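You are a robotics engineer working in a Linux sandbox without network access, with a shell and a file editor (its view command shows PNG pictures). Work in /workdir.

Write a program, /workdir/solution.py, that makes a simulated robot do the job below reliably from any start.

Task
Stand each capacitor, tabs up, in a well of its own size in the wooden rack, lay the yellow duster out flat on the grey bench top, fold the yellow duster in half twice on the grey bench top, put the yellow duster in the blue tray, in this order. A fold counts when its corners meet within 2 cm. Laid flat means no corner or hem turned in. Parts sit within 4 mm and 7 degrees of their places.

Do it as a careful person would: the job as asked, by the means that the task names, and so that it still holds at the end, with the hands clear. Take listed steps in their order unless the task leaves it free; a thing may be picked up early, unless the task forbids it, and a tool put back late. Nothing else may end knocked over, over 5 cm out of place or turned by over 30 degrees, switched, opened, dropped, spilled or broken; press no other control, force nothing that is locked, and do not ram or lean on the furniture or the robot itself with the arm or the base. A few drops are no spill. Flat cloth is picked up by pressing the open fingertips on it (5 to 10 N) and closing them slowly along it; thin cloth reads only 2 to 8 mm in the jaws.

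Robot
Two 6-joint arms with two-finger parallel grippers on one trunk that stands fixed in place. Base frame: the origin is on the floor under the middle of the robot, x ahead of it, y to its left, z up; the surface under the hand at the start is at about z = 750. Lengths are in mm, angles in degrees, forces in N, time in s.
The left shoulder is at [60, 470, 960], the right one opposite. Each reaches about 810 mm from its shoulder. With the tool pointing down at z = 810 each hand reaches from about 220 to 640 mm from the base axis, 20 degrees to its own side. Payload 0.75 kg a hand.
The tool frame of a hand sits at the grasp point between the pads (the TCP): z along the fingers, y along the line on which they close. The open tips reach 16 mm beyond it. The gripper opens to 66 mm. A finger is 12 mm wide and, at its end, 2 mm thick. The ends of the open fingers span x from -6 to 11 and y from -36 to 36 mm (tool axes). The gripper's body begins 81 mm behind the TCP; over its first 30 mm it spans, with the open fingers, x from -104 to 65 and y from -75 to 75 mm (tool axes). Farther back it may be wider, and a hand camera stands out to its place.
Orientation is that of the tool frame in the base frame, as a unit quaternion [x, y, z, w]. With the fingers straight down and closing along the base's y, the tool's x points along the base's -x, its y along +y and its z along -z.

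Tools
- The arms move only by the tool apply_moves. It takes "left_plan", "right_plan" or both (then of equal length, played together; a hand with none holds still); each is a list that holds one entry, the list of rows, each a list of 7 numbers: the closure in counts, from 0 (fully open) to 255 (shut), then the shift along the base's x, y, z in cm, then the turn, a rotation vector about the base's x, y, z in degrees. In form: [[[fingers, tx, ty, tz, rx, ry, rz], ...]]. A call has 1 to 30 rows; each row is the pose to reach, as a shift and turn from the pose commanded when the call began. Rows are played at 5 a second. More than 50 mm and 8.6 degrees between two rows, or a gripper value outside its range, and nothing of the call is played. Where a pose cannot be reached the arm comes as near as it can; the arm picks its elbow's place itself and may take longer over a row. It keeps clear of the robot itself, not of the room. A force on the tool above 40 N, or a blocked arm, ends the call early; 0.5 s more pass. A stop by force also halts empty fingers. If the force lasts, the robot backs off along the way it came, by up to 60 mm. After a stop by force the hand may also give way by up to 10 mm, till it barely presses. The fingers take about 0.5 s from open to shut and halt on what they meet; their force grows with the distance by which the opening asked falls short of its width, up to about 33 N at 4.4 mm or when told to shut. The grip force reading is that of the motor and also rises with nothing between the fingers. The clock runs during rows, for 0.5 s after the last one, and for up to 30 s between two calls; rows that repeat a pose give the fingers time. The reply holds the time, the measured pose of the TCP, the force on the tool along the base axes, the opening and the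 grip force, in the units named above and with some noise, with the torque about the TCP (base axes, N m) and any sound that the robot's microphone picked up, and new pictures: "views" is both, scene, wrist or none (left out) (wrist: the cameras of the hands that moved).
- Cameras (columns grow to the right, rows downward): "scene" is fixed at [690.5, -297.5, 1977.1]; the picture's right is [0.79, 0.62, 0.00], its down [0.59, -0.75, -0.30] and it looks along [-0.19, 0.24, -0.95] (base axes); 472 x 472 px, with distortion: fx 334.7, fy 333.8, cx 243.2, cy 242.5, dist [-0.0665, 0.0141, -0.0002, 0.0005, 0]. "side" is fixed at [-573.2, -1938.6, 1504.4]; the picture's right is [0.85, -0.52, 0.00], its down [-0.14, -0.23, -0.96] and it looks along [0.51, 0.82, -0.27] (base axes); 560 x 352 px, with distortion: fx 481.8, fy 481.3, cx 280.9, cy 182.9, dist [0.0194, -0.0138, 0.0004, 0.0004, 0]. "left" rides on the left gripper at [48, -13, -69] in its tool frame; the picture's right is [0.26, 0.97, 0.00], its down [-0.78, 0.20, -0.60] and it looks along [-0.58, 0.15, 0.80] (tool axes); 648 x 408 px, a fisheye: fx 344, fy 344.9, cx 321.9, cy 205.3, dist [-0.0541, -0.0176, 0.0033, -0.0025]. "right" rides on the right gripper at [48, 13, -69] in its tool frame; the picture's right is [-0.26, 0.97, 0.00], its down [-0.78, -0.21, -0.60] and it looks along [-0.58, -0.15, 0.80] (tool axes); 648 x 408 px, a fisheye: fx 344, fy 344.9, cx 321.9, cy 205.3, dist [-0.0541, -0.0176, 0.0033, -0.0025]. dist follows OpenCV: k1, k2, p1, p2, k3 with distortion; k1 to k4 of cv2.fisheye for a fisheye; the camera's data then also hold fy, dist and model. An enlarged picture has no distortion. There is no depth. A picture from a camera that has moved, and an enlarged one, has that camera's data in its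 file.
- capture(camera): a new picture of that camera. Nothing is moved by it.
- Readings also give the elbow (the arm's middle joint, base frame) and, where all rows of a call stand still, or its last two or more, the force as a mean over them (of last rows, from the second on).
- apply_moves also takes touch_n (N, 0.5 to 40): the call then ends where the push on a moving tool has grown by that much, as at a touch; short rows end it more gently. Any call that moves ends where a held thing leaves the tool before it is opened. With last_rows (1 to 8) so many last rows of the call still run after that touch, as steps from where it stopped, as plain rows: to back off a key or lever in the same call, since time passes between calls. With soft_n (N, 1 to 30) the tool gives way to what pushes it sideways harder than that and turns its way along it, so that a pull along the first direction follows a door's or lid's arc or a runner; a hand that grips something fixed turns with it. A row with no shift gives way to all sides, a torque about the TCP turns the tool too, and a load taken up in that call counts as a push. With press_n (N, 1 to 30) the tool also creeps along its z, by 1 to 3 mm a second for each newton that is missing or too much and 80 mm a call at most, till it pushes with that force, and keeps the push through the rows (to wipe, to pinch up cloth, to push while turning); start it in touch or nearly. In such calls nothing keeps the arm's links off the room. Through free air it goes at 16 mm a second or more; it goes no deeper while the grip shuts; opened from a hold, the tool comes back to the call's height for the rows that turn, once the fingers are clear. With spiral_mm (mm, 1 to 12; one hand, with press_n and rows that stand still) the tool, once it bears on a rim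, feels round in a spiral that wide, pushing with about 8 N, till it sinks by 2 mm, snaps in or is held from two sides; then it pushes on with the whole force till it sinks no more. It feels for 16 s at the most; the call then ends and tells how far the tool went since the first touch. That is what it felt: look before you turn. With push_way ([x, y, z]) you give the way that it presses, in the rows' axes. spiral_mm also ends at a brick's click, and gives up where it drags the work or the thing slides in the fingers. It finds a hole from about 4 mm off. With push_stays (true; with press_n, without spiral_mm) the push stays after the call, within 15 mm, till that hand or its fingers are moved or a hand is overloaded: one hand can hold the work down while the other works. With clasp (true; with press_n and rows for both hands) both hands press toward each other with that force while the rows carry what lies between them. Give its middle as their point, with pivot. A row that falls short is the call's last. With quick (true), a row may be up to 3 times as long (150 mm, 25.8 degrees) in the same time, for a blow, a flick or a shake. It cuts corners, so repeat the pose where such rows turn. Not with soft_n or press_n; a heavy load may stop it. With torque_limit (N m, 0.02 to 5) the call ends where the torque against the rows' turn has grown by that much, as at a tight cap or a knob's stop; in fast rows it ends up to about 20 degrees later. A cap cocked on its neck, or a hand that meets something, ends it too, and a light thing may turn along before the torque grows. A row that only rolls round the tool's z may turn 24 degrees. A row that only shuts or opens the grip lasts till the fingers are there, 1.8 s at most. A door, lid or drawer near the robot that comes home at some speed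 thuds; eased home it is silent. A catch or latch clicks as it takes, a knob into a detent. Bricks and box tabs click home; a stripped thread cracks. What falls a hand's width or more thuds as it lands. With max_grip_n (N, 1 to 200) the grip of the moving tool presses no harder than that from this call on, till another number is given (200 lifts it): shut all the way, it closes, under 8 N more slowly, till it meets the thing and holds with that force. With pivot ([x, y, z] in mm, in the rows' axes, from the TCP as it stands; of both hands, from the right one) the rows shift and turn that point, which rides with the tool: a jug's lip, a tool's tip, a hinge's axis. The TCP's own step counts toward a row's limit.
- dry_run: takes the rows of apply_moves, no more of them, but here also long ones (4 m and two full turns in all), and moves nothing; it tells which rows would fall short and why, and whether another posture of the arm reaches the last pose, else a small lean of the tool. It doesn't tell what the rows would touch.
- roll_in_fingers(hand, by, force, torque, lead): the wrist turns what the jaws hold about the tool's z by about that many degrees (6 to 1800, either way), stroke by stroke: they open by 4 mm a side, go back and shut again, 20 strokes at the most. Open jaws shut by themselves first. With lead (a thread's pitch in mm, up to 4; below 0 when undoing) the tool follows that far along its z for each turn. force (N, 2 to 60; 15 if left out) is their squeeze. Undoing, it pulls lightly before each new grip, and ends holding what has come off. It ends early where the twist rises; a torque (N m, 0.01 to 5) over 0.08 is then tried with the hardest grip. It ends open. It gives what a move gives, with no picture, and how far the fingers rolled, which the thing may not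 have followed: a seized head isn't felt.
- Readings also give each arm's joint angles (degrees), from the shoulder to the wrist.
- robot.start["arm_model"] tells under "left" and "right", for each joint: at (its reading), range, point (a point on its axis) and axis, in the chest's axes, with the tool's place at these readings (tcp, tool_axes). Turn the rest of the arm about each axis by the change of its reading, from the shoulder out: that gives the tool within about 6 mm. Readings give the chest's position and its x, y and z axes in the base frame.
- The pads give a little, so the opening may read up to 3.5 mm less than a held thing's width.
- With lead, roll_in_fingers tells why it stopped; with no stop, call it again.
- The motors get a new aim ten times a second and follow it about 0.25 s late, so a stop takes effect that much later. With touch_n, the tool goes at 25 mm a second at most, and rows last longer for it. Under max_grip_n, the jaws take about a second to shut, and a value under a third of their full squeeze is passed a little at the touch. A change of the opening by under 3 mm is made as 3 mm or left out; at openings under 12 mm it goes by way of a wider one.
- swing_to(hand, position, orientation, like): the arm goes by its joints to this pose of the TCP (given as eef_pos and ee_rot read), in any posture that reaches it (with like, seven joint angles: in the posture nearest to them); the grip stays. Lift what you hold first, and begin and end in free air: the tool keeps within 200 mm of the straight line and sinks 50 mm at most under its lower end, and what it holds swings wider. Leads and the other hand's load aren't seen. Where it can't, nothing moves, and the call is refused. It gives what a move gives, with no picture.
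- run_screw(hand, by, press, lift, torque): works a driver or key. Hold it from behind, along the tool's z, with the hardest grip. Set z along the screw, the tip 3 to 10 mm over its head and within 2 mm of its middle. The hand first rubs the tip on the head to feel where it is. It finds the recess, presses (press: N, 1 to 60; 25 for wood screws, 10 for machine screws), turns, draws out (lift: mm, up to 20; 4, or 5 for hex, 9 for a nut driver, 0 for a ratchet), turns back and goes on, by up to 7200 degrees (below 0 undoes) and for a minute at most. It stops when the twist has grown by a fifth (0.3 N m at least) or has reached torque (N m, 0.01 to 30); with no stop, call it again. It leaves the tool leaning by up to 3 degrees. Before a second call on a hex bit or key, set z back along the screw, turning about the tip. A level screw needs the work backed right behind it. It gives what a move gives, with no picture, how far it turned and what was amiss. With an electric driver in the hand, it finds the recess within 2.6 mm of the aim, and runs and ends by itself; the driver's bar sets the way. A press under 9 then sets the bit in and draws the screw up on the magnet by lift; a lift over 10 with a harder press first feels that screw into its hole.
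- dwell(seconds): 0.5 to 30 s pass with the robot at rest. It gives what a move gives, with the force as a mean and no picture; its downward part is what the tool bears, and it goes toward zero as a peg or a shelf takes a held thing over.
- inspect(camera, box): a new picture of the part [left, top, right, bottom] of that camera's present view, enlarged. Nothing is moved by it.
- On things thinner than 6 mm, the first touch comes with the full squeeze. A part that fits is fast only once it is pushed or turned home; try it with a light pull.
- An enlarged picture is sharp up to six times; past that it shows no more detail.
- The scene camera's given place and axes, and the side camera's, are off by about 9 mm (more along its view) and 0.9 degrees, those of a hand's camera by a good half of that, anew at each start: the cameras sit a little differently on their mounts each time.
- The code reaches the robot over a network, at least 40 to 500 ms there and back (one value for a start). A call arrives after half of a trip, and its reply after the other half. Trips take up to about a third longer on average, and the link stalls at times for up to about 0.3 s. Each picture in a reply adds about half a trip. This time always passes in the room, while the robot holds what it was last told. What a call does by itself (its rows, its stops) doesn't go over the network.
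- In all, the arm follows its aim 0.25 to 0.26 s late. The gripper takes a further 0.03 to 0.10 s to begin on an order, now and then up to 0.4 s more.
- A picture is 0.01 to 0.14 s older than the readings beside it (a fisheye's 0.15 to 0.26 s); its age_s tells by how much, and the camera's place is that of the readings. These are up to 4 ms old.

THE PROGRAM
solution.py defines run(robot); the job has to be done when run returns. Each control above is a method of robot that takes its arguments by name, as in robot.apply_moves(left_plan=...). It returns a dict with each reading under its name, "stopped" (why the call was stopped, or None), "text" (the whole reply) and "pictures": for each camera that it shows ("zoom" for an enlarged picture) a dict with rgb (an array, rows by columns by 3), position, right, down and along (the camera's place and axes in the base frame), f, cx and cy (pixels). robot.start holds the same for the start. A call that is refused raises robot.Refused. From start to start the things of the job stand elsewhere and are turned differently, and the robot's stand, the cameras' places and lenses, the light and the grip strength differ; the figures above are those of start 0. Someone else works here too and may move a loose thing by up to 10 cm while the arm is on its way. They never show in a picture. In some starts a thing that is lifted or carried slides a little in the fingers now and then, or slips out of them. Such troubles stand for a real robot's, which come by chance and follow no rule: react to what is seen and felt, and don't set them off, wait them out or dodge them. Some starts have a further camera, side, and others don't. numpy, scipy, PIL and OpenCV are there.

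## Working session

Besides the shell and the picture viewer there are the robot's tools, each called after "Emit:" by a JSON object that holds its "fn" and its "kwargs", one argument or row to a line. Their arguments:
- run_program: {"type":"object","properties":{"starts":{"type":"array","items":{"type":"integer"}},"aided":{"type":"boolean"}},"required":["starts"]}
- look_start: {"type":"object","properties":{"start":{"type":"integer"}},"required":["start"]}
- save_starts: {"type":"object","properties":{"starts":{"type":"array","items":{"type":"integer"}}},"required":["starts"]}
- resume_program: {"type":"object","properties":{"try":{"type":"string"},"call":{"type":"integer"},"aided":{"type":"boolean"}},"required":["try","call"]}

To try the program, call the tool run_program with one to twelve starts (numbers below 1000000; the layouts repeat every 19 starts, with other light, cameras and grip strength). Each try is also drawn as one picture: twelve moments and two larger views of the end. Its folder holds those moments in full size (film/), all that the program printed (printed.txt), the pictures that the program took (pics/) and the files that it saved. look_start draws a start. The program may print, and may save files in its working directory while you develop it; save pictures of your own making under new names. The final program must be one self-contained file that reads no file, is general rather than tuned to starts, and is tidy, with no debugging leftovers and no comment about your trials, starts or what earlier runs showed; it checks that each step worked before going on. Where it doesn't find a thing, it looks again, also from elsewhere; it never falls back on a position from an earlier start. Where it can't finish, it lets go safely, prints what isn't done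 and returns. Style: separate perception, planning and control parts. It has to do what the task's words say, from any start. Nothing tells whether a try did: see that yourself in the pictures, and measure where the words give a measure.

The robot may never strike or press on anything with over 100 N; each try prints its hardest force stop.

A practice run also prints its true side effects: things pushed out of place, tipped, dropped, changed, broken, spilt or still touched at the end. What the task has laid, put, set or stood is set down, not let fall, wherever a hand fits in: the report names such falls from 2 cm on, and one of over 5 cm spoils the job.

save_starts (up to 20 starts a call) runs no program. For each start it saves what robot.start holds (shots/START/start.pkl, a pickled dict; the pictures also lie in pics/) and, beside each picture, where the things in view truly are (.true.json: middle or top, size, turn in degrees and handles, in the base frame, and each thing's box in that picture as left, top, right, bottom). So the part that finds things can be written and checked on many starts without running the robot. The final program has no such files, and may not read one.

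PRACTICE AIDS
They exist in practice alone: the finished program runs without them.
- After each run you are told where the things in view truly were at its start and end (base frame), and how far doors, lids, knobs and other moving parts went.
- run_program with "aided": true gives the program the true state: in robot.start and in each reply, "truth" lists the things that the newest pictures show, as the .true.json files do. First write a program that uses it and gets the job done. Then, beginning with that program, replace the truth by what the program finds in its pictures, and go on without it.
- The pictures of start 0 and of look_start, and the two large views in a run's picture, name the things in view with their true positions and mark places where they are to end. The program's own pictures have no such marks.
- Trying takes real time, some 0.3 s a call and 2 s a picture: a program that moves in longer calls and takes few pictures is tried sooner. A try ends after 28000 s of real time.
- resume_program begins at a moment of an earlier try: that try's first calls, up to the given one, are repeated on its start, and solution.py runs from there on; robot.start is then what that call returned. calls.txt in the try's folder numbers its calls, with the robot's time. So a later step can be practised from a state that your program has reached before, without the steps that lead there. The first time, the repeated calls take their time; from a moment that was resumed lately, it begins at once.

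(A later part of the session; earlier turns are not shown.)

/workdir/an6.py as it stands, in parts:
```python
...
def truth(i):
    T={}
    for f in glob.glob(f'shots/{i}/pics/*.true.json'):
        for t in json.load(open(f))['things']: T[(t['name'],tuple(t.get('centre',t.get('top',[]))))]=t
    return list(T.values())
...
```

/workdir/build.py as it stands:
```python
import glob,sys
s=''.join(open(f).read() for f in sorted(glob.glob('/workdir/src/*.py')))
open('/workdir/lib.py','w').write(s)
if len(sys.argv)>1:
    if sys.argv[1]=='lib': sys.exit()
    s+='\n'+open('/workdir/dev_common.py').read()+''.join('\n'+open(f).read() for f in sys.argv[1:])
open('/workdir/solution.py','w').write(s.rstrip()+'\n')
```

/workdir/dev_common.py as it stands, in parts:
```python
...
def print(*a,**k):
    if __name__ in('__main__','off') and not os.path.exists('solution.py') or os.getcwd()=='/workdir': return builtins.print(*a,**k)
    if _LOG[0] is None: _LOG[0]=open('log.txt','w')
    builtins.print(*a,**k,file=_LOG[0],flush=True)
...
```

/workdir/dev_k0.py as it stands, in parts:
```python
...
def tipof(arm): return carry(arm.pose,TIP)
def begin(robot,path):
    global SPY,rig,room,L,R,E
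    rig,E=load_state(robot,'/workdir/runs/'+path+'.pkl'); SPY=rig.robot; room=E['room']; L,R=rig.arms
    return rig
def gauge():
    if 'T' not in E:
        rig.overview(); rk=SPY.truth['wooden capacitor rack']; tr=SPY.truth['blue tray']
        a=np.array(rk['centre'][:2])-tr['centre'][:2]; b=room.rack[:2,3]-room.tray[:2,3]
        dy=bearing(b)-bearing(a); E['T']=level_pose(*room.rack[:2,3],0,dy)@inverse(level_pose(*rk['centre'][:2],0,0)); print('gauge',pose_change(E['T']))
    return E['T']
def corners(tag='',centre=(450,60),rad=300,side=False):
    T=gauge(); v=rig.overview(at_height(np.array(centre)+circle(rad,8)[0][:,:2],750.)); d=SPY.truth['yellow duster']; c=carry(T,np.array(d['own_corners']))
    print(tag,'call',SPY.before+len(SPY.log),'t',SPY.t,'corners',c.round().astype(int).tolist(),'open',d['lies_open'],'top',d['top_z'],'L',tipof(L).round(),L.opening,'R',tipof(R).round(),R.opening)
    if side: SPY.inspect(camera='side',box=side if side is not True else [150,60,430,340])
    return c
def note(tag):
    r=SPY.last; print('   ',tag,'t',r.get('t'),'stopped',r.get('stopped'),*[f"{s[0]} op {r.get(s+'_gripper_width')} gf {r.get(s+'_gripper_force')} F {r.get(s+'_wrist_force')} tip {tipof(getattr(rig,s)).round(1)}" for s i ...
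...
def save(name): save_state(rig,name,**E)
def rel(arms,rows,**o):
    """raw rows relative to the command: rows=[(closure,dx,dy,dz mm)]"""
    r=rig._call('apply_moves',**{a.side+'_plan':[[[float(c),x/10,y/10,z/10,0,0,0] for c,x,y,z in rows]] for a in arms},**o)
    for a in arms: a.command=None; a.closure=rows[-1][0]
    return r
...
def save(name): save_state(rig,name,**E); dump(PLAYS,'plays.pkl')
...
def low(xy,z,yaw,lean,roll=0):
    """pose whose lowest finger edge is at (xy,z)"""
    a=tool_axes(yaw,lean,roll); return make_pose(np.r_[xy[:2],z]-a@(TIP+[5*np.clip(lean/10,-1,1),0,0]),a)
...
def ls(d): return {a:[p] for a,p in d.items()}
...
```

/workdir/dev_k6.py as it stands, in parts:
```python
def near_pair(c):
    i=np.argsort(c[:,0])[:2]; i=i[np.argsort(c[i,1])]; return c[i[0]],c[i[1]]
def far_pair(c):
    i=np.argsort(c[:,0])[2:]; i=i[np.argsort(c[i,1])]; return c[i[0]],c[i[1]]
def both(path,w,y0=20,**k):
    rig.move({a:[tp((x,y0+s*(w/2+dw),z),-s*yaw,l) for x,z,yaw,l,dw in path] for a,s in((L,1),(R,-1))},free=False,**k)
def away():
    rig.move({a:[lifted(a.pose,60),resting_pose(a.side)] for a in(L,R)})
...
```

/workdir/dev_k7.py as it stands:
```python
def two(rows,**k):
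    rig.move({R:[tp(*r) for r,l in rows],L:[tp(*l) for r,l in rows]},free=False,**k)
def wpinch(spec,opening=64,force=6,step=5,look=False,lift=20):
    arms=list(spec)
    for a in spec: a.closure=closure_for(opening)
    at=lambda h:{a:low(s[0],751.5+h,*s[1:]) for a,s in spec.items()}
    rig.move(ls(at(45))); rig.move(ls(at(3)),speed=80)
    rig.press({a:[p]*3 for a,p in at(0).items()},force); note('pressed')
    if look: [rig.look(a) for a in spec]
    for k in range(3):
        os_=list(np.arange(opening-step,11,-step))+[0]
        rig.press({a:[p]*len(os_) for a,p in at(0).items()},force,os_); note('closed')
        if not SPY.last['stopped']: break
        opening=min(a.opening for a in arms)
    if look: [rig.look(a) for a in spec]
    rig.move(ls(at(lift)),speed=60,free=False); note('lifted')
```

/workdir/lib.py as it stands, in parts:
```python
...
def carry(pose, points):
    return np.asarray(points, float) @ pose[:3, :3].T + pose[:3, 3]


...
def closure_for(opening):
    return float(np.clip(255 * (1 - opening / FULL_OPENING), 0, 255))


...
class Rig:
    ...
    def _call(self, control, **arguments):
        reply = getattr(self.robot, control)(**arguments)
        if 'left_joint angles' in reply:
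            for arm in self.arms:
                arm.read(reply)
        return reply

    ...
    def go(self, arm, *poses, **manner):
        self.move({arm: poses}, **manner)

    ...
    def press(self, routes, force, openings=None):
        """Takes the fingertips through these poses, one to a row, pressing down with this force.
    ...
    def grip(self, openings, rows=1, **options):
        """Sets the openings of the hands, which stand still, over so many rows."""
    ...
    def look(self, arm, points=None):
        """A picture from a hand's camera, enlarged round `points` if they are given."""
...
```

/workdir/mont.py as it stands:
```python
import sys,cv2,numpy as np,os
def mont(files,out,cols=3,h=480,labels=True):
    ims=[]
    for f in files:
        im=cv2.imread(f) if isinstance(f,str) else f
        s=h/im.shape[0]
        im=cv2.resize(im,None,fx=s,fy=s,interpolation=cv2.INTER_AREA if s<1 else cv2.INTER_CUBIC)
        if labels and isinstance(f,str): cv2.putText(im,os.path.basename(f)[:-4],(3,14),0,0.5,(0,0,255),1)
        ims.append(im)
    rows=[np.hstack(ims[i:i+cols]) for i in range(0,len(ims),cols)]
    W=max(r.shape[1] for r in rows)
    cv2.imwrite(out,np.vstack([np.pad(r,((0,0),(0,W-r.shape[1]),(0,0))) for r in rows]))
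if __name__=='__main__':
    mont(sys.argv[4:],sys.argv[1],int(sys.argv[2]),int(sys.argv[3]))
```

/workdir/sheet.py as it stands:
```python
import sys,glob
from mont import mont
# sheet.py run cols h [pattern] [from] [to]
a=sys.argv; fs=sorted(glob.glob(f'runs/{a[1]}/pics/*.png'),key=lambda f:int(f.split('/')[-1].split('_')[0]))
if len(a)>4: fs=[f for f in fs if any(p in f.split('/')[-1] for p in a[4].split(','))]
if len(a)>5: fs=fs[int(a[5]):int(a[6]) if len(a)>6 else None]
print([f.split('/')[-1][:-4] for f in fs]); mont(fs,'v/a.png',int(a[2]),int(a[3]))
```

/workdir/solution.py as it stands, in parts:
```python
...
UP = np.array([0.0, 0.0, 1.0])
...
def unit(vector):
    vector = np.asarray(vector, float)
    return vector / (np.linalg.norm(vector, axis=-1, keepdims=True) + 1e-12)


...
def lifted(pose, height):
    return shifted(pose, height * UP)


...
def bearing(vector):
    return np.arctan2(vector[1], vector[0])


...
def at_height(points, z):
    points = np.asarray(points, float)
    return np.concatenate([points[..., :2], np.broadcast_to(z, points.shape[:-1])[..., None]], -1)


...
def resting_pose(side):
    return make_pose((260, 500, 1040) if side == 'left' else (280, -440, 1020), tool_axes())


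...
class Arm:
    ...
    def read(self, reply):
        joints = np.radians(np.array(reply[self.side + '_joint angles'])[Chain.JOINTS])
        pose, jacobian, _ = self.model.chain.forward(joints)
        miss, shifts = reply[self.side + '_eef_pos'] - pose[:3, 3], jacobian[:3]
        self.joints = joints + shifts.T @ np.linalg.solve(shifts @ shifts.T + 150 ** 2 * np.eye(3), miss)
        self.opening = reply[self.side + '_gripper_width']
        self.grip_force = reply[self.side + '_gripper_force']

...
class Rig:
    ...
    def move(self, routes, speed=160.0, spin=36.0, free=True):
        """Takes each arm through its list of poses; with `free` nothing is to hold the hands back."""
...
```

Emit:
{"fn": "resume_program", "kwargs": {
  "try": "runs/026_start13",
  "call": 392,
  "aided": true
}}

```text
start 13: the program ran to its end; ended at 683 s after 33 calls; force stops 0; side effects: none; picture: runs/030_start13/film.png
truly, at the start (base frame, mm): wooden capacitor rack middle [621.0, 366.0, 764.0], turned -72.0 degrees; blue capacitor middle [427.0, 353.0, 782.0], turned -123.0 degrees; blue capacitor middle [353.0, 551.0, 782.0], turned -109.0 degrees; white capacitor middle [352.0, 221.0, 785.0], turned -55.0 degrees; white capacitor middle [349.0, 462.0, 785.0], turned -62.0 degrees; silver capacitor middle [417.0, 456.0, 789.0], turned -81.0 degrees; silver capacitor middle [478.0, 445.0, 789.0], turned -80.0 degrees; black capacitor middle [476.0, 505.0, 793.0], turned -93.0 degrees; black capacitor middle [310.0, 282.0, 793.0], turned -96.0 degrees; yellow duster middle [431.0, 66.0, 768.0], its own corners [[517.0, 90.0, 751.0], [569.0, 37.0, 763.0], [298.0, 75.0, 752.0], [399.0, 164.0, 751.0]], 26% lying open; grey bench top top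 [600.0, 115.0, 750.0], turned 90.0 degrees; duster tray top [450.0, -250.0, 754.0], turned -90.0 degrees; blue tray middle [450.0, -250.0, 765.0], turned -90.0 degrees
truly, at the end (base frame, mm): wooden capacitor rack middle [622.0, 366.0, 764.0], turned -72.0 degrees; blue capacitor middle [630.0, 461.0, 790.0], turned -113.0 degrees; blue capacitor middle [575.0, 443.0, 790.0], turned -139.0 degrees; white capacitor middle [592.0, 392.0, 793.0], turned -25.0 degrees; white capacitor middle [647.0, 409.0, 793.0], turned -52.0 degrees; silver capacitor middle [608.0, 337.0, 797.0], turned -89.0 degrees; silver capacitor middle [664.0, 354.0, 797.0], turned -111.0 degrees; black capacitor middle [682.0, 296.0, 801.0], turned -73.0 degrees; black capacitor middle [627.0, 278.0, 801.0], turned -117.0 degrees; yellow duster middle [389.0, 34.0, 756.0], its own corners [[512.0, -35.0, 751.0], [482.0, 148.0, 751.0], [453.0, 170.0, 755.0], [483.0, -81.0, 751.0]], 45% lying open; grey bench top top [600.0, 115.0, 750.0], turned 90.0 degrees; duster tray top [450.0, -250.0, 754.0], turned -90.0 degrees; blue tray middle [450.0, -250.0, 765.0], turned -90.0 degrees
```

```bash
cd /workdir && cut -c1-230 runs/030_start13/log.txt; python3 sheet.py 030_start13 5 250 right,left
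```

```text
before call 393 t 628.4 corners [[477, -113, 752], [464, 173, 751], [441, 188, 753], [472, -109, 751]] open 0.51 top 766.0 L [  258.   501.  1025.] 30.5 R [ 278. -440. 1003.] 30.2
    pressed t 636.7 stopped None l op 64.5 gf 0.1 F [-3.3, 5.0, 15.9] tip [ 428.3   35.   753.1] r op 30.2 gf 0.0 F [0.6, -0.2, -1.3] tip [ 278.8 -439.8 1004.1]
    closed t 640.8 stopped None l op 10.0 gf 32.6 F [-0.6, 2.1, 14.4] tip [ 428.5   35.2  753. ] r op 30.2 gf 0.0 F [-0.1, 0.3, -0.9] tip [ 279.  -439.7 1004.4]
    lifted t 643.0 stopped None l op 9.7 gf 32.6 F [12.5, -15.4, -2.7] tip [ 430.    34.9  771.6] r op 30.2 gf 0.1 F [0.0, 0.9, -0.6] tip [ 278.9 -439.9 1004.5]
lifted20 call 401 t 643.0 corners [[493, -83, 751], [479, 135, 751], [457, 159, 754], [484, -82, 751]] open 0.46 top 790.0 L [ 430.   35.  772.] 9.7 R [ 279. -440. 1005.] 30.2
    up t 645.5 stopped None l op 9.7 gf 32.9 F [9.5, -10.7, 1.8] tip [ 431.5   32.5  825.3] r op 30.2 gf 0.1 F [0.2, -0.8, -0.3] tip [ 278.9 -439.9 1004.6]
lifted70 call 403 t 645.5 corners [[508, -40, 751], [490, 84, 751], [457, 159, 754], [483, -82, 751]] open 0.42 top 843.0 L [ 432.   32.  825.] 9.7 R [ 279. -440. 1005.] 30.2
before call 409 t 656.2 corners [[514, -38, 751], [494, 95, 751], [454, 167, 753], [485, -85, 751]] open 0.45 top 788.0 L [ 434.   29.  847.] 65.9 R [ 519. -242.  818.] 30.2
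    pressed t 661.8 stopped None l op 50.0 gf 0.3 F [8.9, -10.2, 23.3] tip [ 414.3   89.8  752.8] r op 30.2 gf 0.1 F [-0.2, -0.1, -1.5] tip [ 520.1 -242.2  818.4]
    closed t 670.5 stopped None l op 6.2 gf 9.4 F [1.2, 1.5, 24.9] tip [ 415.2   93.2  752.8] r op 30.2 gf 0.0 F [1.1, 0.0, -1.0] tip [ 520.7 -242.4  818.9]
    lifted t 672.7 stopped None l op 2.2 gf 32.9 F [-2.3, 2.8, -1.8] tip [ 416.9   89.   772.2] r op 30.2 gf 0.0 F [-0.1, -0.7, -0.3] tip [ 520.8 -242.4  819. ]
lifted20 call 417 t 672.7 corners [[514, -39, 751], [457, 131, 751], [453, 161, 752], [485, -85, 751]] open 0.44 top 788.0 L [ 417.   89.  772.] 2.2 R [ 521. -242.  819.] 30.2
    up t 675.3 stopped None l op 2.2 gf 33.0 F [-1.7, 0.8, -2.4] tip [ 418.1   88.7  823.1] r op 30.2 gf 0.1 F [0.7, 0.1, -0.7] tip [ 520.9 -242.4  819.1]
lifted70 call 419 t 675.3 corners [[514, -39, 751], [455, 138, 814], [455, 162, 752], [485, -85, 751]] open 0.44 top 837.0 L [ 418.   89.  823.] 2.2 R [ 521. -242.  819.] 30.2
end call 425 t 682.7 corners [[514, -39, 751], [484, 144, 751], [455, 166, 755], [485, -85, 751]] open 0.45 top 784.0 L [ 418.   90.  839.] 65.9 R [ 521. -241.  818.] 30.2
['456_left', '458_left', '464_right', '473_left', '475_left', '481_right']
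```

View /workdir/v/a.png

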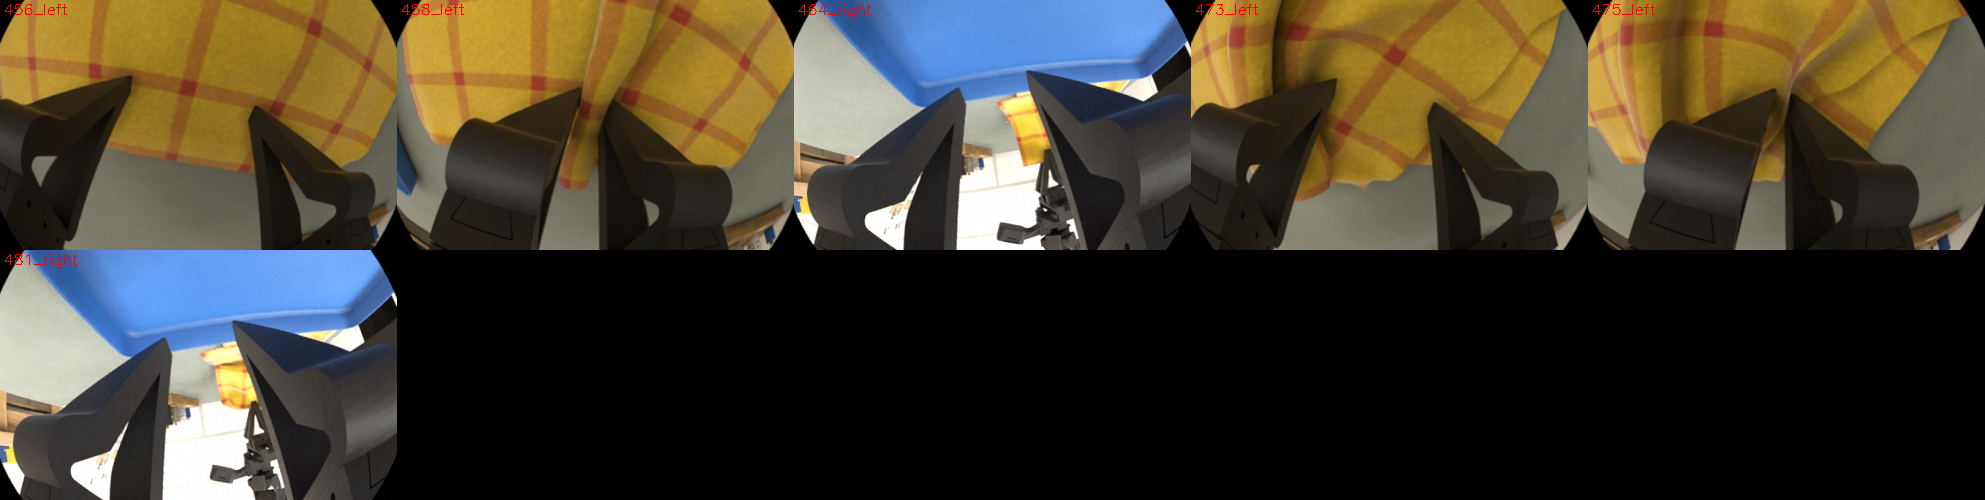

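```bash
cd /workdir && cat > dev_k8.py <<'E'
def quiet():
    T=gauge(); SPY.capture(camera='scene'); return carry(T,np.array(SPY.truth['yellow duster']['own_corners']))
def close(a,at,force,os_):
    for k in range(3):
        rig.press({a:[at(0)]*len(os_)},force,os_)
        if not SPY.last['stopped']: break
        print('      stop',a.opening); os_=[o for o in os_ if o<a.opening-2] or [0]
def test(a,depth,y,yaw,lean,opening,force,mode,lift=45):
    c0=quiet(); lo=c0[[3,2]]; up=c0[[0,1]]
    x=min(np.interp(y,lo[:,1],lo[:,0]),np.interp(y,up[:,1],up[:,0]))-depth
    at=lambda h:low((x,y),751.5+h,yaw,lean)
    a.closure=closure_for(opening); rig.go(a,at(30)); rig.go(a,at(3),speed=80); rig.press({a:[at(0)]*3},force); t0=SPY.t
    if mode=='fast': close(a,at,force,[0])
    elif mode=='n':
        rel([a],[(closure_for(opening),0,0,0)]*5,press_n=8,push_way=[0,0,-1]); rel([a],[(c,0,0,0) for c in np.linspace(a.closure,255,9)[1:]],press_n=8,push_way=[0,0,-1])
    else: close(a,at,force,list(np.arange(opening-5,11,-5))+[0])
    o=[a.opening]
    if mode=='re':
        close(a,at,force,[20]); close(a,at,force,[0]); o.append(a.opening)
    if mode=='air':
        close(a,at,force,[20]); rig.go(a,at(0),free=False); rig.grip({a:0}); o.append(a.opening)
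    rig._call('dwell',seconds=1.5); o.append(a.opening)
    t1=SPY.t; c1=quiet()
    try: rig.go(a,at(lift),speed=60,free=False)
    except Trouble as e: print(e)
    c2=quiet(); o.append(a.opening); rig.look(a)
    print((round(x),y),yaw,'op',opening,'F',force,mode,'t',round(t1-t0,1),'reads',o,'gf',a.grip_force,'close',np.linalg.norm(c1-c0,axis=1).round(),'lift',np.linalg.norm(c2-c1,axis=1).round(),'call',SPY.before+len(SPY.log))
    rig.go(a,at(3),speed=60,free=False); rig.press({a:[at(0)]*2},force); rig.press({a:[at(0)]*4},force,list(np.linspace(14,opening,4))); rig.go(a,at(30),free=False)
def run(robot):
    begin(robot,'026_start13/folded')
    test(L,22,60,0,2,36,6,'slow')
    test(L,22,60,0,2,46,6,'re')
    test(L,22,60,0,2,46,6,'n')
    test(L,22,60,0,2,46,12,'slow')
    test(L,22,60,0,2,46,3,'slow')
    test(L,22,60,0,2,60,6,'air')
    corners('end',centre=(380,30),rad=190)
E
python3 build.py dev_k0.py dev_k6.py dev_k7.py dev_k8.py
```

```text
(no output)
```

Emit:
{"fn": "resume_program", "kwargs": {
  "try": "runs/026_start13",
  "call": 392,
  "aided": true
}}

```text
start 13: the program ran to its end; ended at 784 s after 95 calls; force stops 0; side effects: none; picture: runs/031_start13/film.png
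truly, at the start (base frame, mm): wooden capacitor rack middle [621.0, 366.0, 764.0], turned -72.0 degrees; blue capacitor middle [427.0, 353.0, 782.0], turned -123.0 degrees; blue capacitor middle [353.0, 551.0, 782.0], turned -109.0 degrees; white capacitor middle [352.0, 221.0, 785.0], turned -55.0 degrees; white capacitor middle [349.0, 462.0, 785.0], turned -62.0 degrees; silver capacitor middle [417.0, 456.0, 789.0], turned -81.0 degrees; silver capacitor middle [478.0, 445.0, 789.0], turned -80.0 degrees; black capacitor middle [476.0, 505.0, 793.0], turned -93.0 degrees; black capacitor middle [310.0, 282.0, 793.0], turned -96.0 degrees; yellow duster middle [431.0, 66.0, 768.0], its own corners [[517.0, 90.0, 751.0], [569.0, 37.0, 763.0], [298.0, 75.0, 752.0], [399.0, 164.0, 751.0]], 26% lying open; grey bench top top [600.0, 115.0, 750.0], turned 90.0 degrees; duster tray top [450.0, -250.0, 754.0], turned -90.0 degrees; blue tray middle [450.0, -250.0, 765.0], turned -90.0 degrees
truly, at the end (base frame, mm): wooden capacitor rack middle [622.0, 366.0, 764.0], turned -72.0 degrees; blue capacitor middle [630.0, 461.0, 790.0], turned -113.0 degrees; blue capacitor middle [575.0, 443.0, 790.0], turned -139.0 degrees; white capacitor middle [592.0, 392.0, 793.0], turned -25.0 degrees; white capacitor middle [647.0, 409.0, 793.0], turned -52.0 degrees; silver capacitor middle [608.0, 337.0, 797.0], turned -89.0 degrees; silver capacitor middle [664.0, 354.0, 797.0], turned -111.0 degrees; black capacitor middle [682.0, 296.0, 801.0], turned -73.0 degrees; black capacitor middle [627.0, 278.0, 801.0], turned -117.0 degrees; yellow duster middle [388.0, 69.0, 756.0], its own corners [[535.0, 12.0, 751.0], [448.0, 145.0, 751.0], [420.0, 232.0, 753.0], [494.0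, -44.0, 751.0]], 46% lying open; grey bench top top [600.0, 115.0, 750.0], turned 90.0 degrees; duster tray top [450.0, -250.0, 754.0], turned -90.0 degrees; blue tray middle [450.0, -250.0, 765.0], turned -90.0 degrees; wire brush middle [380.0, -750.0, 770.0], turned 160.0 degrees; steel motor plate middle [120.0, -750.0, 753.0], turned 90.0 degrees
```

```bash
cd /workdir && cut -c1-230 runs/031_start13/log.txt; python3 sheet.py 031_start13 4 250 right,left,zoom
```

```text
stopped in row 4 (left hand): the held thing left the tool; the commanded pose is now the measured one
(432, 60) 0 op 36 F 6 slow t 9.0 reads [5.9, 5.7, 0.0] gf 22.3 close [  5.  13.  16.   5.] lift [ 1.  5.  6.  1.] call 402
(435, 60) 0 op 46 F 6 re t 15.6 reads [1.9, 2.4, 2.4, 2.4] gf 12.6 close [ 39.  22.   6.   4.] lift [ 19.  23.   1.   0.] call 419
(436, 60) 0 op 46 F 6 n t 11.7 reads [4.9, 4.9, 2.2] gf 33.1 close [ 3.  2.  8.  7.] lift [ 8.  9.  1.  1.] call 435
(436, 60) 0 op 46 F 12 slow t 9.2 reads [6.5, 6.5, 1.9] gf 33.5 close [  4.   6.  13.   7.] lift [ 1.  3.  2.  1.] call 449
      stop 20.0
(437, 60) 0 op 46 F 3 slow t 7.1 reads [1.9, 1.9, 1.9] gf 32.6 close [  2.   8.  10.   4.] lift [  1.  15.   1.   0.] call 465
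(440, 60) 0 op 60 F 6 air t 9.0 reads [3.5, 3.8, 3.8, 3.2] gf 33.0 close [ 47.  23.  20.   3.] lift [ 25.  26.   0.   4.] call 482
end call 487 t 784.1 corners [[537, 8, 751], [450, 141, 751], [422, 228, 753], [496, -48, 751]] open 0.46 top 783.0 L [ 440.   59.  784.] 60.2 R [ 279. -440. 1005.] 30.2
['451_zoom', '461_left', '478_left', '494_left', '508_left', '524_left', '541_left', '546_zoom']
```

View /workdir/v/a.png

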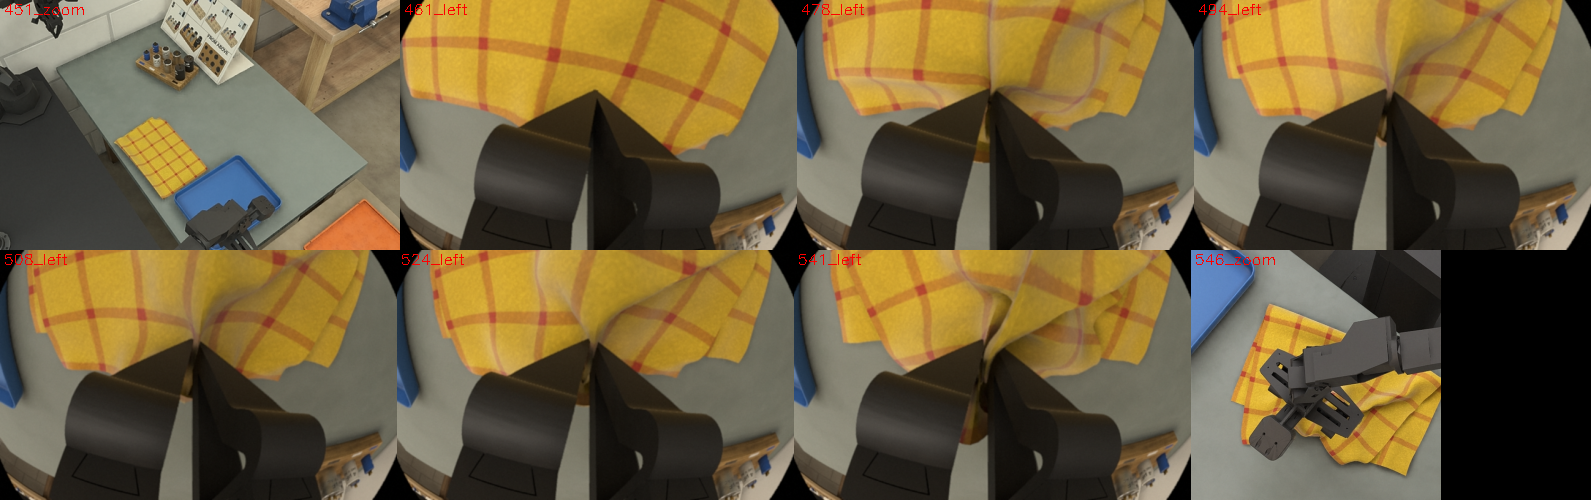

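```bash
cd /workdir
python3 - <<'E'
s=open('/workdir/dev_k8.py').read()
s=s[:s.index('def run(')]
open('/workdir/dev_k8.py','w').write(s)
open('/workdir/dev_k9.py','w').write('''
def drag(a,xy,d,yaw,lean,force,opening=60):
    c0=quiet(); xy=np.array(xy,float); d=np.array(d,float)
    at=lambda h,s=0:low(xy+s*d,751.5+h,yaw,lean)
    a.closure=closure_for(opening); rig.go(a,at(30)); rig.go(a,at(3),speed=80); rig.press({a:[at(0)]*3},force); p0=tipof(a); c1=quiet()
    rig.press({a:[at(0,s) for s in list(np.linspace(0,1,6)[1:])+[1,1]]},force); p1=tipof(a); rig.look(a); rig.go(a,lifted(a.pose,30),free=False); c2=quiet()
    print('drag',xy,d,force,'tip moved',(p1-p0).round(1),'press',(c1-c0)[:,:2].round().tolist(),'drag',(c2-c1)[:,:2].round().tolist(),'now',c2.round().tolist())
def run(robot):
    begin(robot,'026_start13/folded')
    drag(L,(440,110),(-20,0),0,2,2)
    drag(L,(425,110),(-15,0),0,2,6)
    drag(R,(440,-50),(-15,0),0,2,0.5)
    rig.go(R,lifted(R.pose,60),resting_pose('right')); rig.go(L,lifted(L.pose,60),resting_pose('left'))
    corners('end',centre=(380,30),rad=190); save('dragged')
''')
E
python3 build.py dev_k0.py dev_k6.py dev_k7.py dev_k8.py dev_k9.py; sed -i 's/    drag(R,(440,-50)/    rig.go(L,lifted(L.pose,60),resting_pose("left")); drag(R,(440,-50)/' solution.py
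```

```text
(no output)
```

Emit:
{"fn": "resume_program", "kwargs": {
  "try": "runs/026_start13",
  "call": 392,
  "aided": true
}}

```text
start 13: the program ran to its end; ended at 674 s after 31 calls; force stops 0; side effects: none; picture: runs/032_start13/film.png
truly, at the start (base frame, mm): wooden capacitor rack middle [621.0, 366.0, 764.0], turned -72.0 degrees; blue capacitor middle [427.0, 353.0, 782.0], turned -123.0 degrees; blue capacitor middle [353.0, 551.0, 782.0], turned -109.0 degrees; white capacitor middle [352.0, 221.0, 785.0], turned -55.0 degrees; white capacitor middle [349.0, 462.0, 785.0], turned -62.0 degrees; silver capacitor middle [417.0, 456.0, 789.0], turned -81.0 degrees; silver capacitor middle [478.0, 445.0, 789.0], turned -80.0 degrees; black capacitor middle [476.0, 505.0, 793.0], turned -93.0 degrees; black capacitor middle [310.0, 282.0, 793.0], turned -96.0 degrees; yellow duster middle [431.0, 66.0, 768.0], its own corners [[517.0, 90.0, 751.0], [569.0, 37.0, 763.0], [298.0, 75.0, 752.0], [399.0, 164.0, 751.0]], 26% lying open; grey bench top top [600.0, 115.0, 750.0], turned 90.0 degrees; duster tray top [450.0, -250.0, 754.0], turned -90.0 degrees; blue tray middle [450.0, -250.0, 765.0], turned -90.0 degrees
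truly, at the end (base frame, mm): wooden capacitor rack middle [622.0, 366.0, 764.0], turned -72.0 degrees; blue capacitor middle [630.0, 461.0, 790.0], turned -113.0 degrees; blue capacitor middle [575.0, 443.0, 790.0], turned -139.0 degrees; white capacitor middle [592.0, 392.0, 793.0], turned -25.0 degrees; white capacitor middle [647.0, 409.0, 793.0], turned -52.0 degrees; silver capacitor middle [608.0, 337.0, 797.0], turned -89.0 degrees; silver capacitor middle [664.0, 354.0, 797.0], turned -111.0 degrees; black capacitor middle [682.0, 296.0, 801.0], turned -73.0 degrees; black capacitor middle [627.0, 278.0, 801.0], turned -117.0 degrees; yellow duster middle [362.0, 34.0, 754.0], its own corners [[469.0, -103.0, 751.0], [441.0, 181.0, 751.0], [419.0, 193.0, 756.0], [463.0, -98.0, 751.0]], 49% lying open; grey bench top top [600.0, 115.0, 750.0], turned 90.0 degrees; duster tray top [450.0, -250.0, 754.0], turned -90.0 degrees; blue tray middle [450.0, -250.0, 765.0], turned -90.0 degrees; wire brush middle [380.0, -750.0, 770.0], turned 160.0 degrees; steel motor plate middle [120.0, -750.0, 753.0], turned 90.0 degrees
```

```bash
cd /workdir && cut -c1-330 runs/032_start13/log.txt; python3 sheet.py 032_start13 4 300 right,left,zoom 1
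```

```text
drag [ 440.  110.] [-20.   0.] 2 tip moved [-12.4   2.1   0.2] press [[0.0, 0.0], [-0.0, -1.0], [1.0, -1.0], [0.0, 0.0]] drag [[0.0, 4.0], [-11.0, 4.0], [-11.0, 2.0], [-1.0, 5.0]] now [[477.0, -109.0, 751.0], [453.0, 176.0, 751.0], [431.0, 189.0, 753.0], [471.0, -104.0, 751.0]]
drag [ 425.  110.] [-15.   0.] 6 tip moved [-9.3  0.3  0.4] press [[0.0, 0.0], [-0.0, -1.0], [0.0, 0.0], [0.0, 0.0]] drag [[0.0, 4.0], [-11.0, 3.0], [-13.0, 2.0], [0.0, 4.0]] now [[477.0, -105.0, 751.0], [442.0, 178.0, 751.0], [418.0, 191.0, 754.0], [471.0, -100.0, 751.0]]
drag [440. -50.] [-15.   0.] 0.5 tip moved [-5.7 -1.8  0.1] press [[0.0, 0.0], [0.0, 0.0], [0.0, 0.0], [1.0, 1.0]] drag [[-6.0, -2.0], [1.0, -1.0], [3.0, -2.0], [-7.0, -3.0]] now [[471.0, -107.0, 751.0], [443.0, 177.0, 751.0], [421.0, 189.0, 756.0], [465.0, -102.0, 751.0]]
end call 423 t 673.3 corners [[471, -107, 751], [443, 177, 751], [421, 189, 756], [465, -102, 751]] open 0.49 top 767.0 L [  260.   501.  1025.] 60.5 R [ 279. -440. 1006.] 60.2
STATE dragged call 423 t 673.3 real 62
['458_left', '467_left', '477_right', '482_zoom']
```

View /workdir/v/a.png

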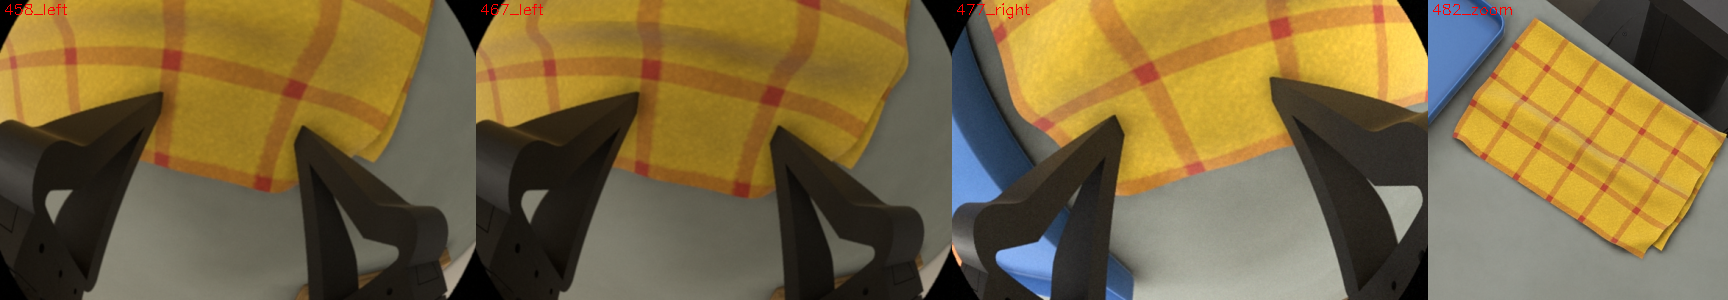

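```bash
cd /workdir
cat runs/026_start13/solution.py | tail -22; cat > dev_k9.py <<'E'
def stretch(pl,pr,amount,force=2,opening=40):
    """pl,pr=(xy,yaw,lean)"""
    d=unit(np.array(pl[0],float)-pr[0])*amount/2
    at=lambda h,s=0:{L:low(np.array(pl[0])+s*d,751.5+h,*pl[1:]),R:low(np.array(pr[0])-s*d,751.5+h,*pr[1:])}
    L.closure=R.closure=closure_for(opening); rig.move(ls(at(40))); rig.move(ls(at(3)),speed=80); rig.press({a:[p]*3 for a,p in at(0).items()},force); p0=[tipof(a) for a in(L,R)]
    rig.press({a:[at(0,s)[a] for s in list(np.linspace(0,1,7)[1:])+[1,1]] for a in(L,R)},force); note('stretched'); print('   moved',[(tipof(a)-p).round(1) for a,p in zip((L,R),p0)]); [rig.look(a) for a in(L,R)]
    rig.move({a:[lifted(a.pose,40)] for a in(L,R)},free=False)
def run(robot):
    begin(robot,'023_start13/flat')
    c=corners('start')
    stretch(((625,135),-25,28),((628,-92),30,28),45)
    c=corners('stretched')
    r0,l0=near_pair(c); r1,l1=far_pair(c)
    mr,ml=(r0+r1)/2,(l0+l1)/2; e=unit(at_height(ml-mr,0)); n=np.cross(e,UP); yaw=np.degrees(bearing(e))
    a,b=mr+13*e+5*n,ml-13*e+5*n
    wpinch({R:(a,yaw,12),L:(b,yaw-180,12)},opening=50)
    w=np.linalg.norm(tipof(L)-tipof(R)); print('w',w)
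    both([(490,945,90,25,3)],w,y0=25,speed=110); note('up'); corners('up',side=True)
    both([(470,918,90,25,3),(430,885,90,25,3),(335,800,90,20,3),(303,768,90,15,2),(295,762,90,15,2)],w,y0=25,speed=110); note('down')
    rig.grip({L:30,R:30},rows=1); away()
    c=corners('folded',centre=(380,30),rad=190); save('folded')
E
python3 build.py dev_k0.py dev_k6.py dev_k7.py dev_k8.py dev_k9.py
```

```text
    """spec arm->(xy,yaw,lean)"""
    for a in spec: a.closure=closure_for(opening)
    at=lambda h:{a:low(s[0],751.5+h,*s[1:]) for a,s in spec.items()}
    rig.move(ls(at(45))); rig.move(ls(at(3)),speed=80)
    rig.press({a:[p]*3 for a,p in at(0).items()},force); note('pressed')
    if look: [rig.look(a) for a in spec]
    rig.grip({a:0 for a in spec},rows=rows); note('closed')
    if look: [rig.look(a) for a in spec]
    rig.move(ls(at(lift)),speed=60,free=False); note('lifted')

def run(robot):
    begin(robot,'023_start13/flat')
    c=corners('start'); c[1]=(650,176,751)
    r,l=(c[0]+c[3])/2,(c[1]+c[2])/2; e=unit(at_height(l-r,0)); yaw=np.degrees(bearing(e))
    spinch({R:(r+13*e,yaw,12),L:(l-13*e,yaw-180,12)},look=True); w=np.linalg.norm(l-r)-26; print('w',w)
    if min(L.opening,R.opening)<1: return
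    both([(470,945,90,25,3),(490,945,90,25,3)],w,30,speed=110); note('up')
    c=corners('up',side=True); [rig.look(a) for a in(L,R)]; save('up')
    both([(470,918,90,25,3),(430,885,90,25,3),(335,800,90,20,3),(303,768,90,15,3),(295,762,90,15,2)],w,30,speed=110); note('down')
    c=corners('down'); [rig.look(a) for a in(L,R)]; save('down')
    rig.grip({L:30,R:30},rows=1); [rig.look(a) for a in(L,R)]; away()
    c=corners('folded',side=True); save('folded')
```

Emit:
{"fn": "resume_program", "kwargs": {
  "try": "runs/023_start13",
  "call": 367,
  "aided": true
}}

```text
start 13: the program ran to its end; ended at 637 s after 21 calls; force stops 0; side effects: none; picture: runs/033_start13/film.png
truly, at the start (base frame, mm): wooden capacitor rack middle [621.0, 366.0, 764.0], turned -72.0 degrees; blue capacitor middle [427.0, 353.0, 782.0], turned -123.0 degrees; blue capacitor middle [353.0, 551.0, 782.0], turned -109.0 degrees; white capacitor middle [352.0, 221.0, 785.0], turned -55.0 degrees; white capacitor middle [349.0, 462.0, 785.0], turned -62.0 degrees; silver capacitor middle [417.0, 456.0, 789.0], turned -81.0 degrees; silver capacitor middle [478.0, 445.0, 789.0], turned -80.0 degrees; black capacitor middle [476.0, 505.0, 793.0], turned -93.0 degrees; black capacitor middle [310.0, 282.0, 793.0], turned -96.0 degrees; yellow duster middle [431.0, 66.0, 768.0], its own corners [[517.0, 90.0, 751.0], [569.0, 37.0, 763.0], [298.0, 75.0, 752.0], [399.0, 164.0, 751.0]], 26% lying open; grey bench top top [600.0, 115.0, 750.0], turned 90.0 degrees; duster tray top [450.0, -250.0, 754.0], turned -90.0 degrees; blue tray middle [450.0, -250.0, 765.0], turned -90.0 degrees
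truly, at the end (base frame, mm): wooden capacitor rack middle [622.0, 366.0, 764.0], turned -72.0 degrees; blue capacitor middle [630.0, 461.0, 790.0], turned -113.0 degrees; blue capacitor middle [575.0, 443.0, 790.0], turned -139.0 degrees; white capacitor middle [592.0, 392.0, 793.0], turned -25.0 degrees; white capacitor middle [647.0, 409.0, 793.0], turned -52.0 degrees; silver capacitor middle [608.0, 337.0, 797.0], turned -89.0 degrees; silver capacitor middle [664.0, 354.0, 797.0], turned -111.0 degrees; black capacitor middle [682.0, 296.0, 801.0], turned -73.0 degrees; black capacitor middle [627.0, 278.0, 801.0], turned -117.0 degrees; yellow duster middle [378.0, 29.0, 753.0], its own corners [[473.0, -118.0, 751.0], [468.0, 167.0, 753.0], [469.0, 177.0, 751.0], [467.0, -120.0, 751.0]], 51% lying open; grey bench top top [600.0, 115.0, 750.0], turned 90.0 degrees; duster tray top [450.0, -250.0, 754.0], turned -90.0 degrees; blue tray middle [450.0, -250.0, 765.0], turned -90.0 degrees; wire brush middle [380.0, -750.0, 770.0], turned 160.0 degrees; steel motor plate middle [120.0, -750.0, 753.0], turned 90.0 degrees
```

```bash
cd /workdir && cut -c1-330 runs/033_start13/log.txt; python3 sheet.py 033_start13 4 400 right,left,zoom 1
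```

```text
start call 368 t 594.3 corners [[656, -109, 751], [645, 153, 751], [268, 170, 751], [268, -124, 759]] open 0.96 top 769.0 L [  259.   501.  1024.] 41.6 R [ 278. -441. 1000.] 42.4
    stretched t 605.1 stopped None l op 39.4 gf 1.9 F [11.9, -10.4, 6.0] tip [ 625.6  145.   755. ] r op 39.2 gf 0.1 F [20.3, 17.0, 6.8] tip [ 629.  -100.4  753.7]
   moved [array([-2.1, 12.4, -0.5]), array([ -1. , -10.4,  -0.3])]
stretched call 376 t 607.5 corners [[656, -124, 751], [648, 165, 751], [268, 170, 751], [268, -124, 759]] open 0.98 top 763.0 L [ 627.  145.  797.] 38.9 R [629. -99. 796.] 39.4
    pressed t 614.3 stopped None l op 50.0 gf 0.1 F [-10.5, 8.3, 13.8] tip [ 462.1  152.5  753.6] r op 50.2 gf 0.1 F [2.1, 3.1, 10.4] tip [ 467.  -105.9  752.2]
    closed t 622.4 stopped None l op 5.4 gf 4.6 F [-0.5, 0.8, 13.7] tip [ 462.7  152.5  753.4] r op 6.8 gf 5.2 F [7.7, 5.9, 12.8] tip [ 466.1 -107.5  752. ]
    lifted t 624.1 stopped None l op 2.4 gf 32.7 F [11.7, -7.5, -2.8] tip [ 463.3  150.3  772. ] r op 2.4 gf 33.2 F [9.1, 6.9, -2.1] tip [ 465.8 -106.2  770. ]
w 256.5070757907501
    up t 627.1 stopped None l op 2.4 gf 32.8 F [-8.8, 2.1, -5.0] tip [ 486.7  154.6  944.5] r op 2.4 gf 33.0 F [-1.4, 1.5, -3.2] tip [ 486.7 -105.5  943.3]
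up call 383 t 627.1 corners [[494, -121, 765], [481, 163, 773], [479, 166, 762], [478, -121, 764]] open 0.06 top 961.0 L [ 487.  155.  944.] 2.4 R [ 487. -106.  943.] 2.4
    down t 631.4 stopped None l op 2.4 gf 32.6 F [0.6, 0.0, -0.8] tip [ 295.   154.9  761.6] r op 2.4 gf 33.1 F [3.1, 2.5, -0.7] tip [ 295.8 -102.3  764.4]
folded call 388 t 636.8 corners [[475, -122, 751], [470, 163, 753], [471, 173, 751], [469, -124, 751]] open 0.51 top 767.0 L [  257.   500.  1022.] 30.5 R [ 275. -438. 1001.] 30.2
STATE folded call 388 t 636.8 real 77
['424_zoom', '429_left', '430_right', '432_zoom', '440_zoom', '441_zoom', '445_zoom']
```

View /workdir/v/a.png

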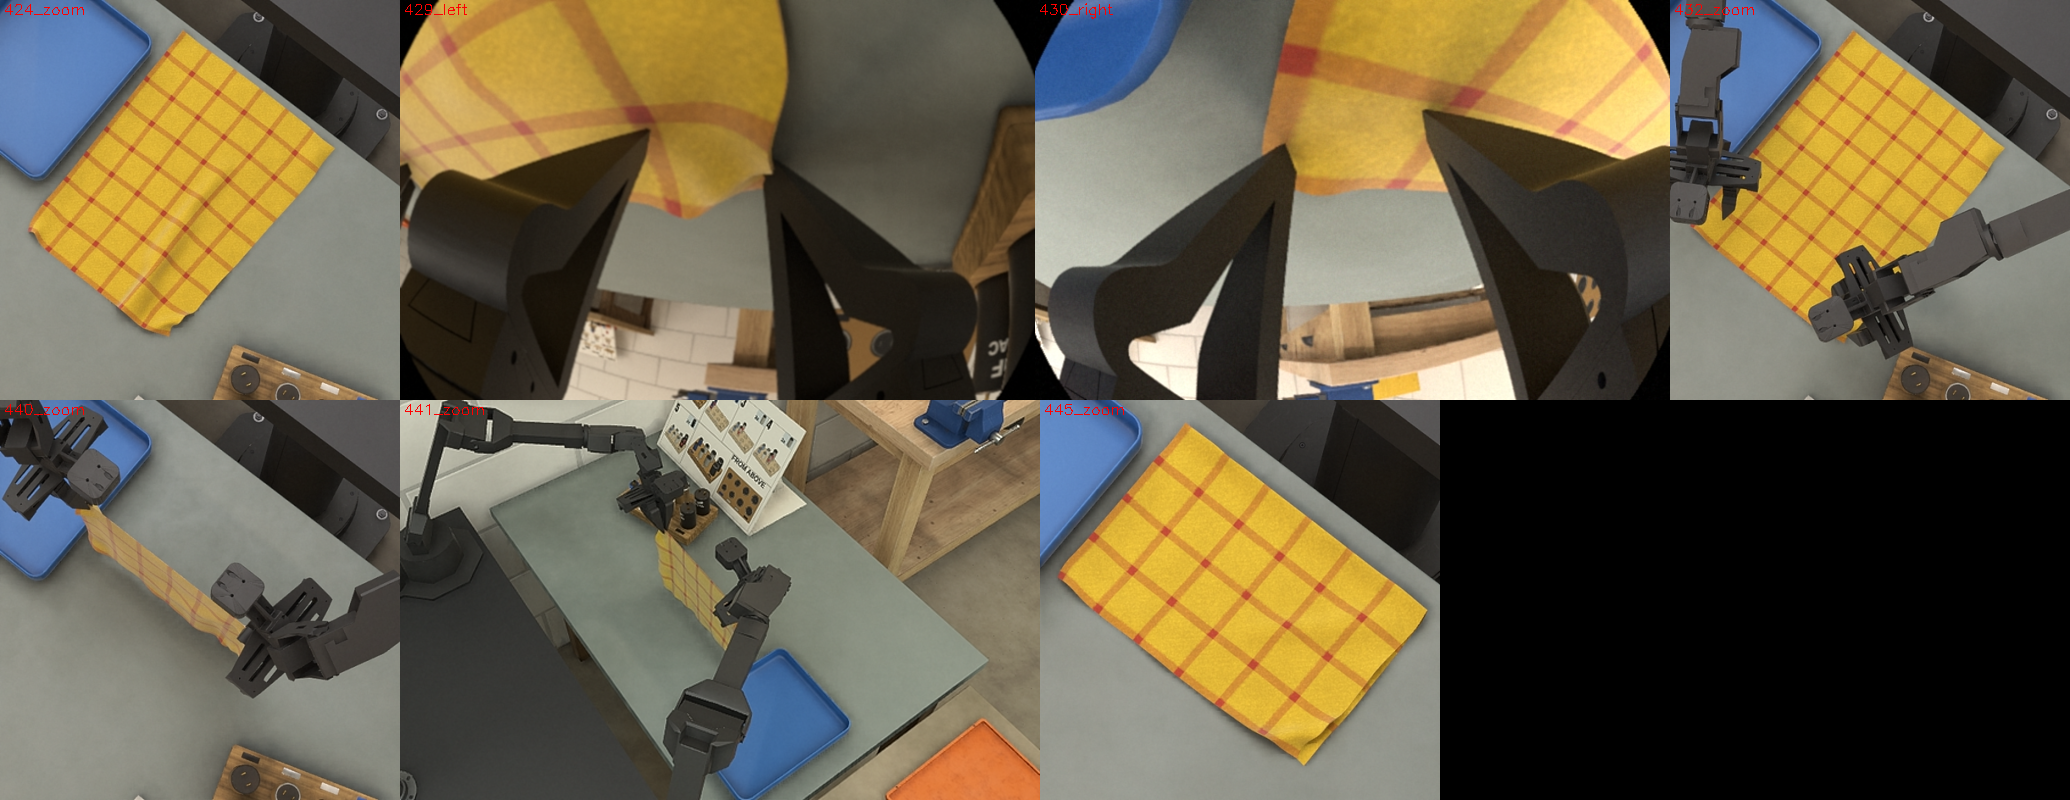

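```bash
cd /workdir
python3 - <<'E'
import cv2,numpy as np
a=cv2.imread('runs/033_start13/pics/429_left.png')[60:300,200:440]; b=cv2.imread('runs/029_start13/pics/469_right.png')[0:240,240:640]; c=cv2.imread('runs/030_start13/pics/473_left.png')[150:390,180:580]
cv2.imwrite('v/a.png',cv2.resize(np.hstack([a,b,c]),None,fx=1.8,fy=1.8,interpolation=cv2.INTER_CUBIC))
E
```

```text
(no output)
```

View /workdir/v/a.png

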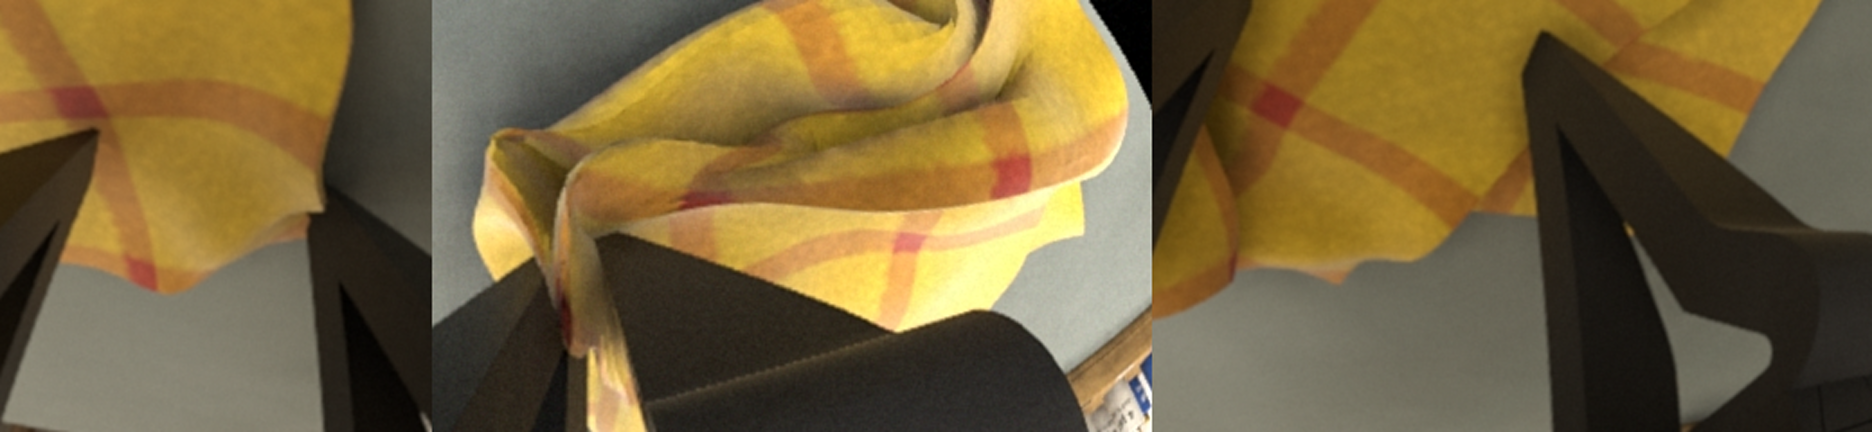

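```bash
cd /workdir && cat > dev_k9.py <<'E'
def run(robot):
    begin(robot,'033_start13/folded')
    test(L,3,30,0,4,62,6,'slow',lift=60)
    rig.go(L,lifted(L.pose,60),resting_pose('left'))
    corners('end',centre=(380,30),rad=190)
    test(R,-1,-60,0,0,50,6,'slow',lift=60)
    rig.go(R,lifted(R.pose,60),resting_pose('right'))
    corners('end',centre=(380,30),rad=190)
E
python3 build.py dev_k0.py dev_k6.py dev_k7.py dev_k8.py dev_k9.py
```

```text
(no output)
```

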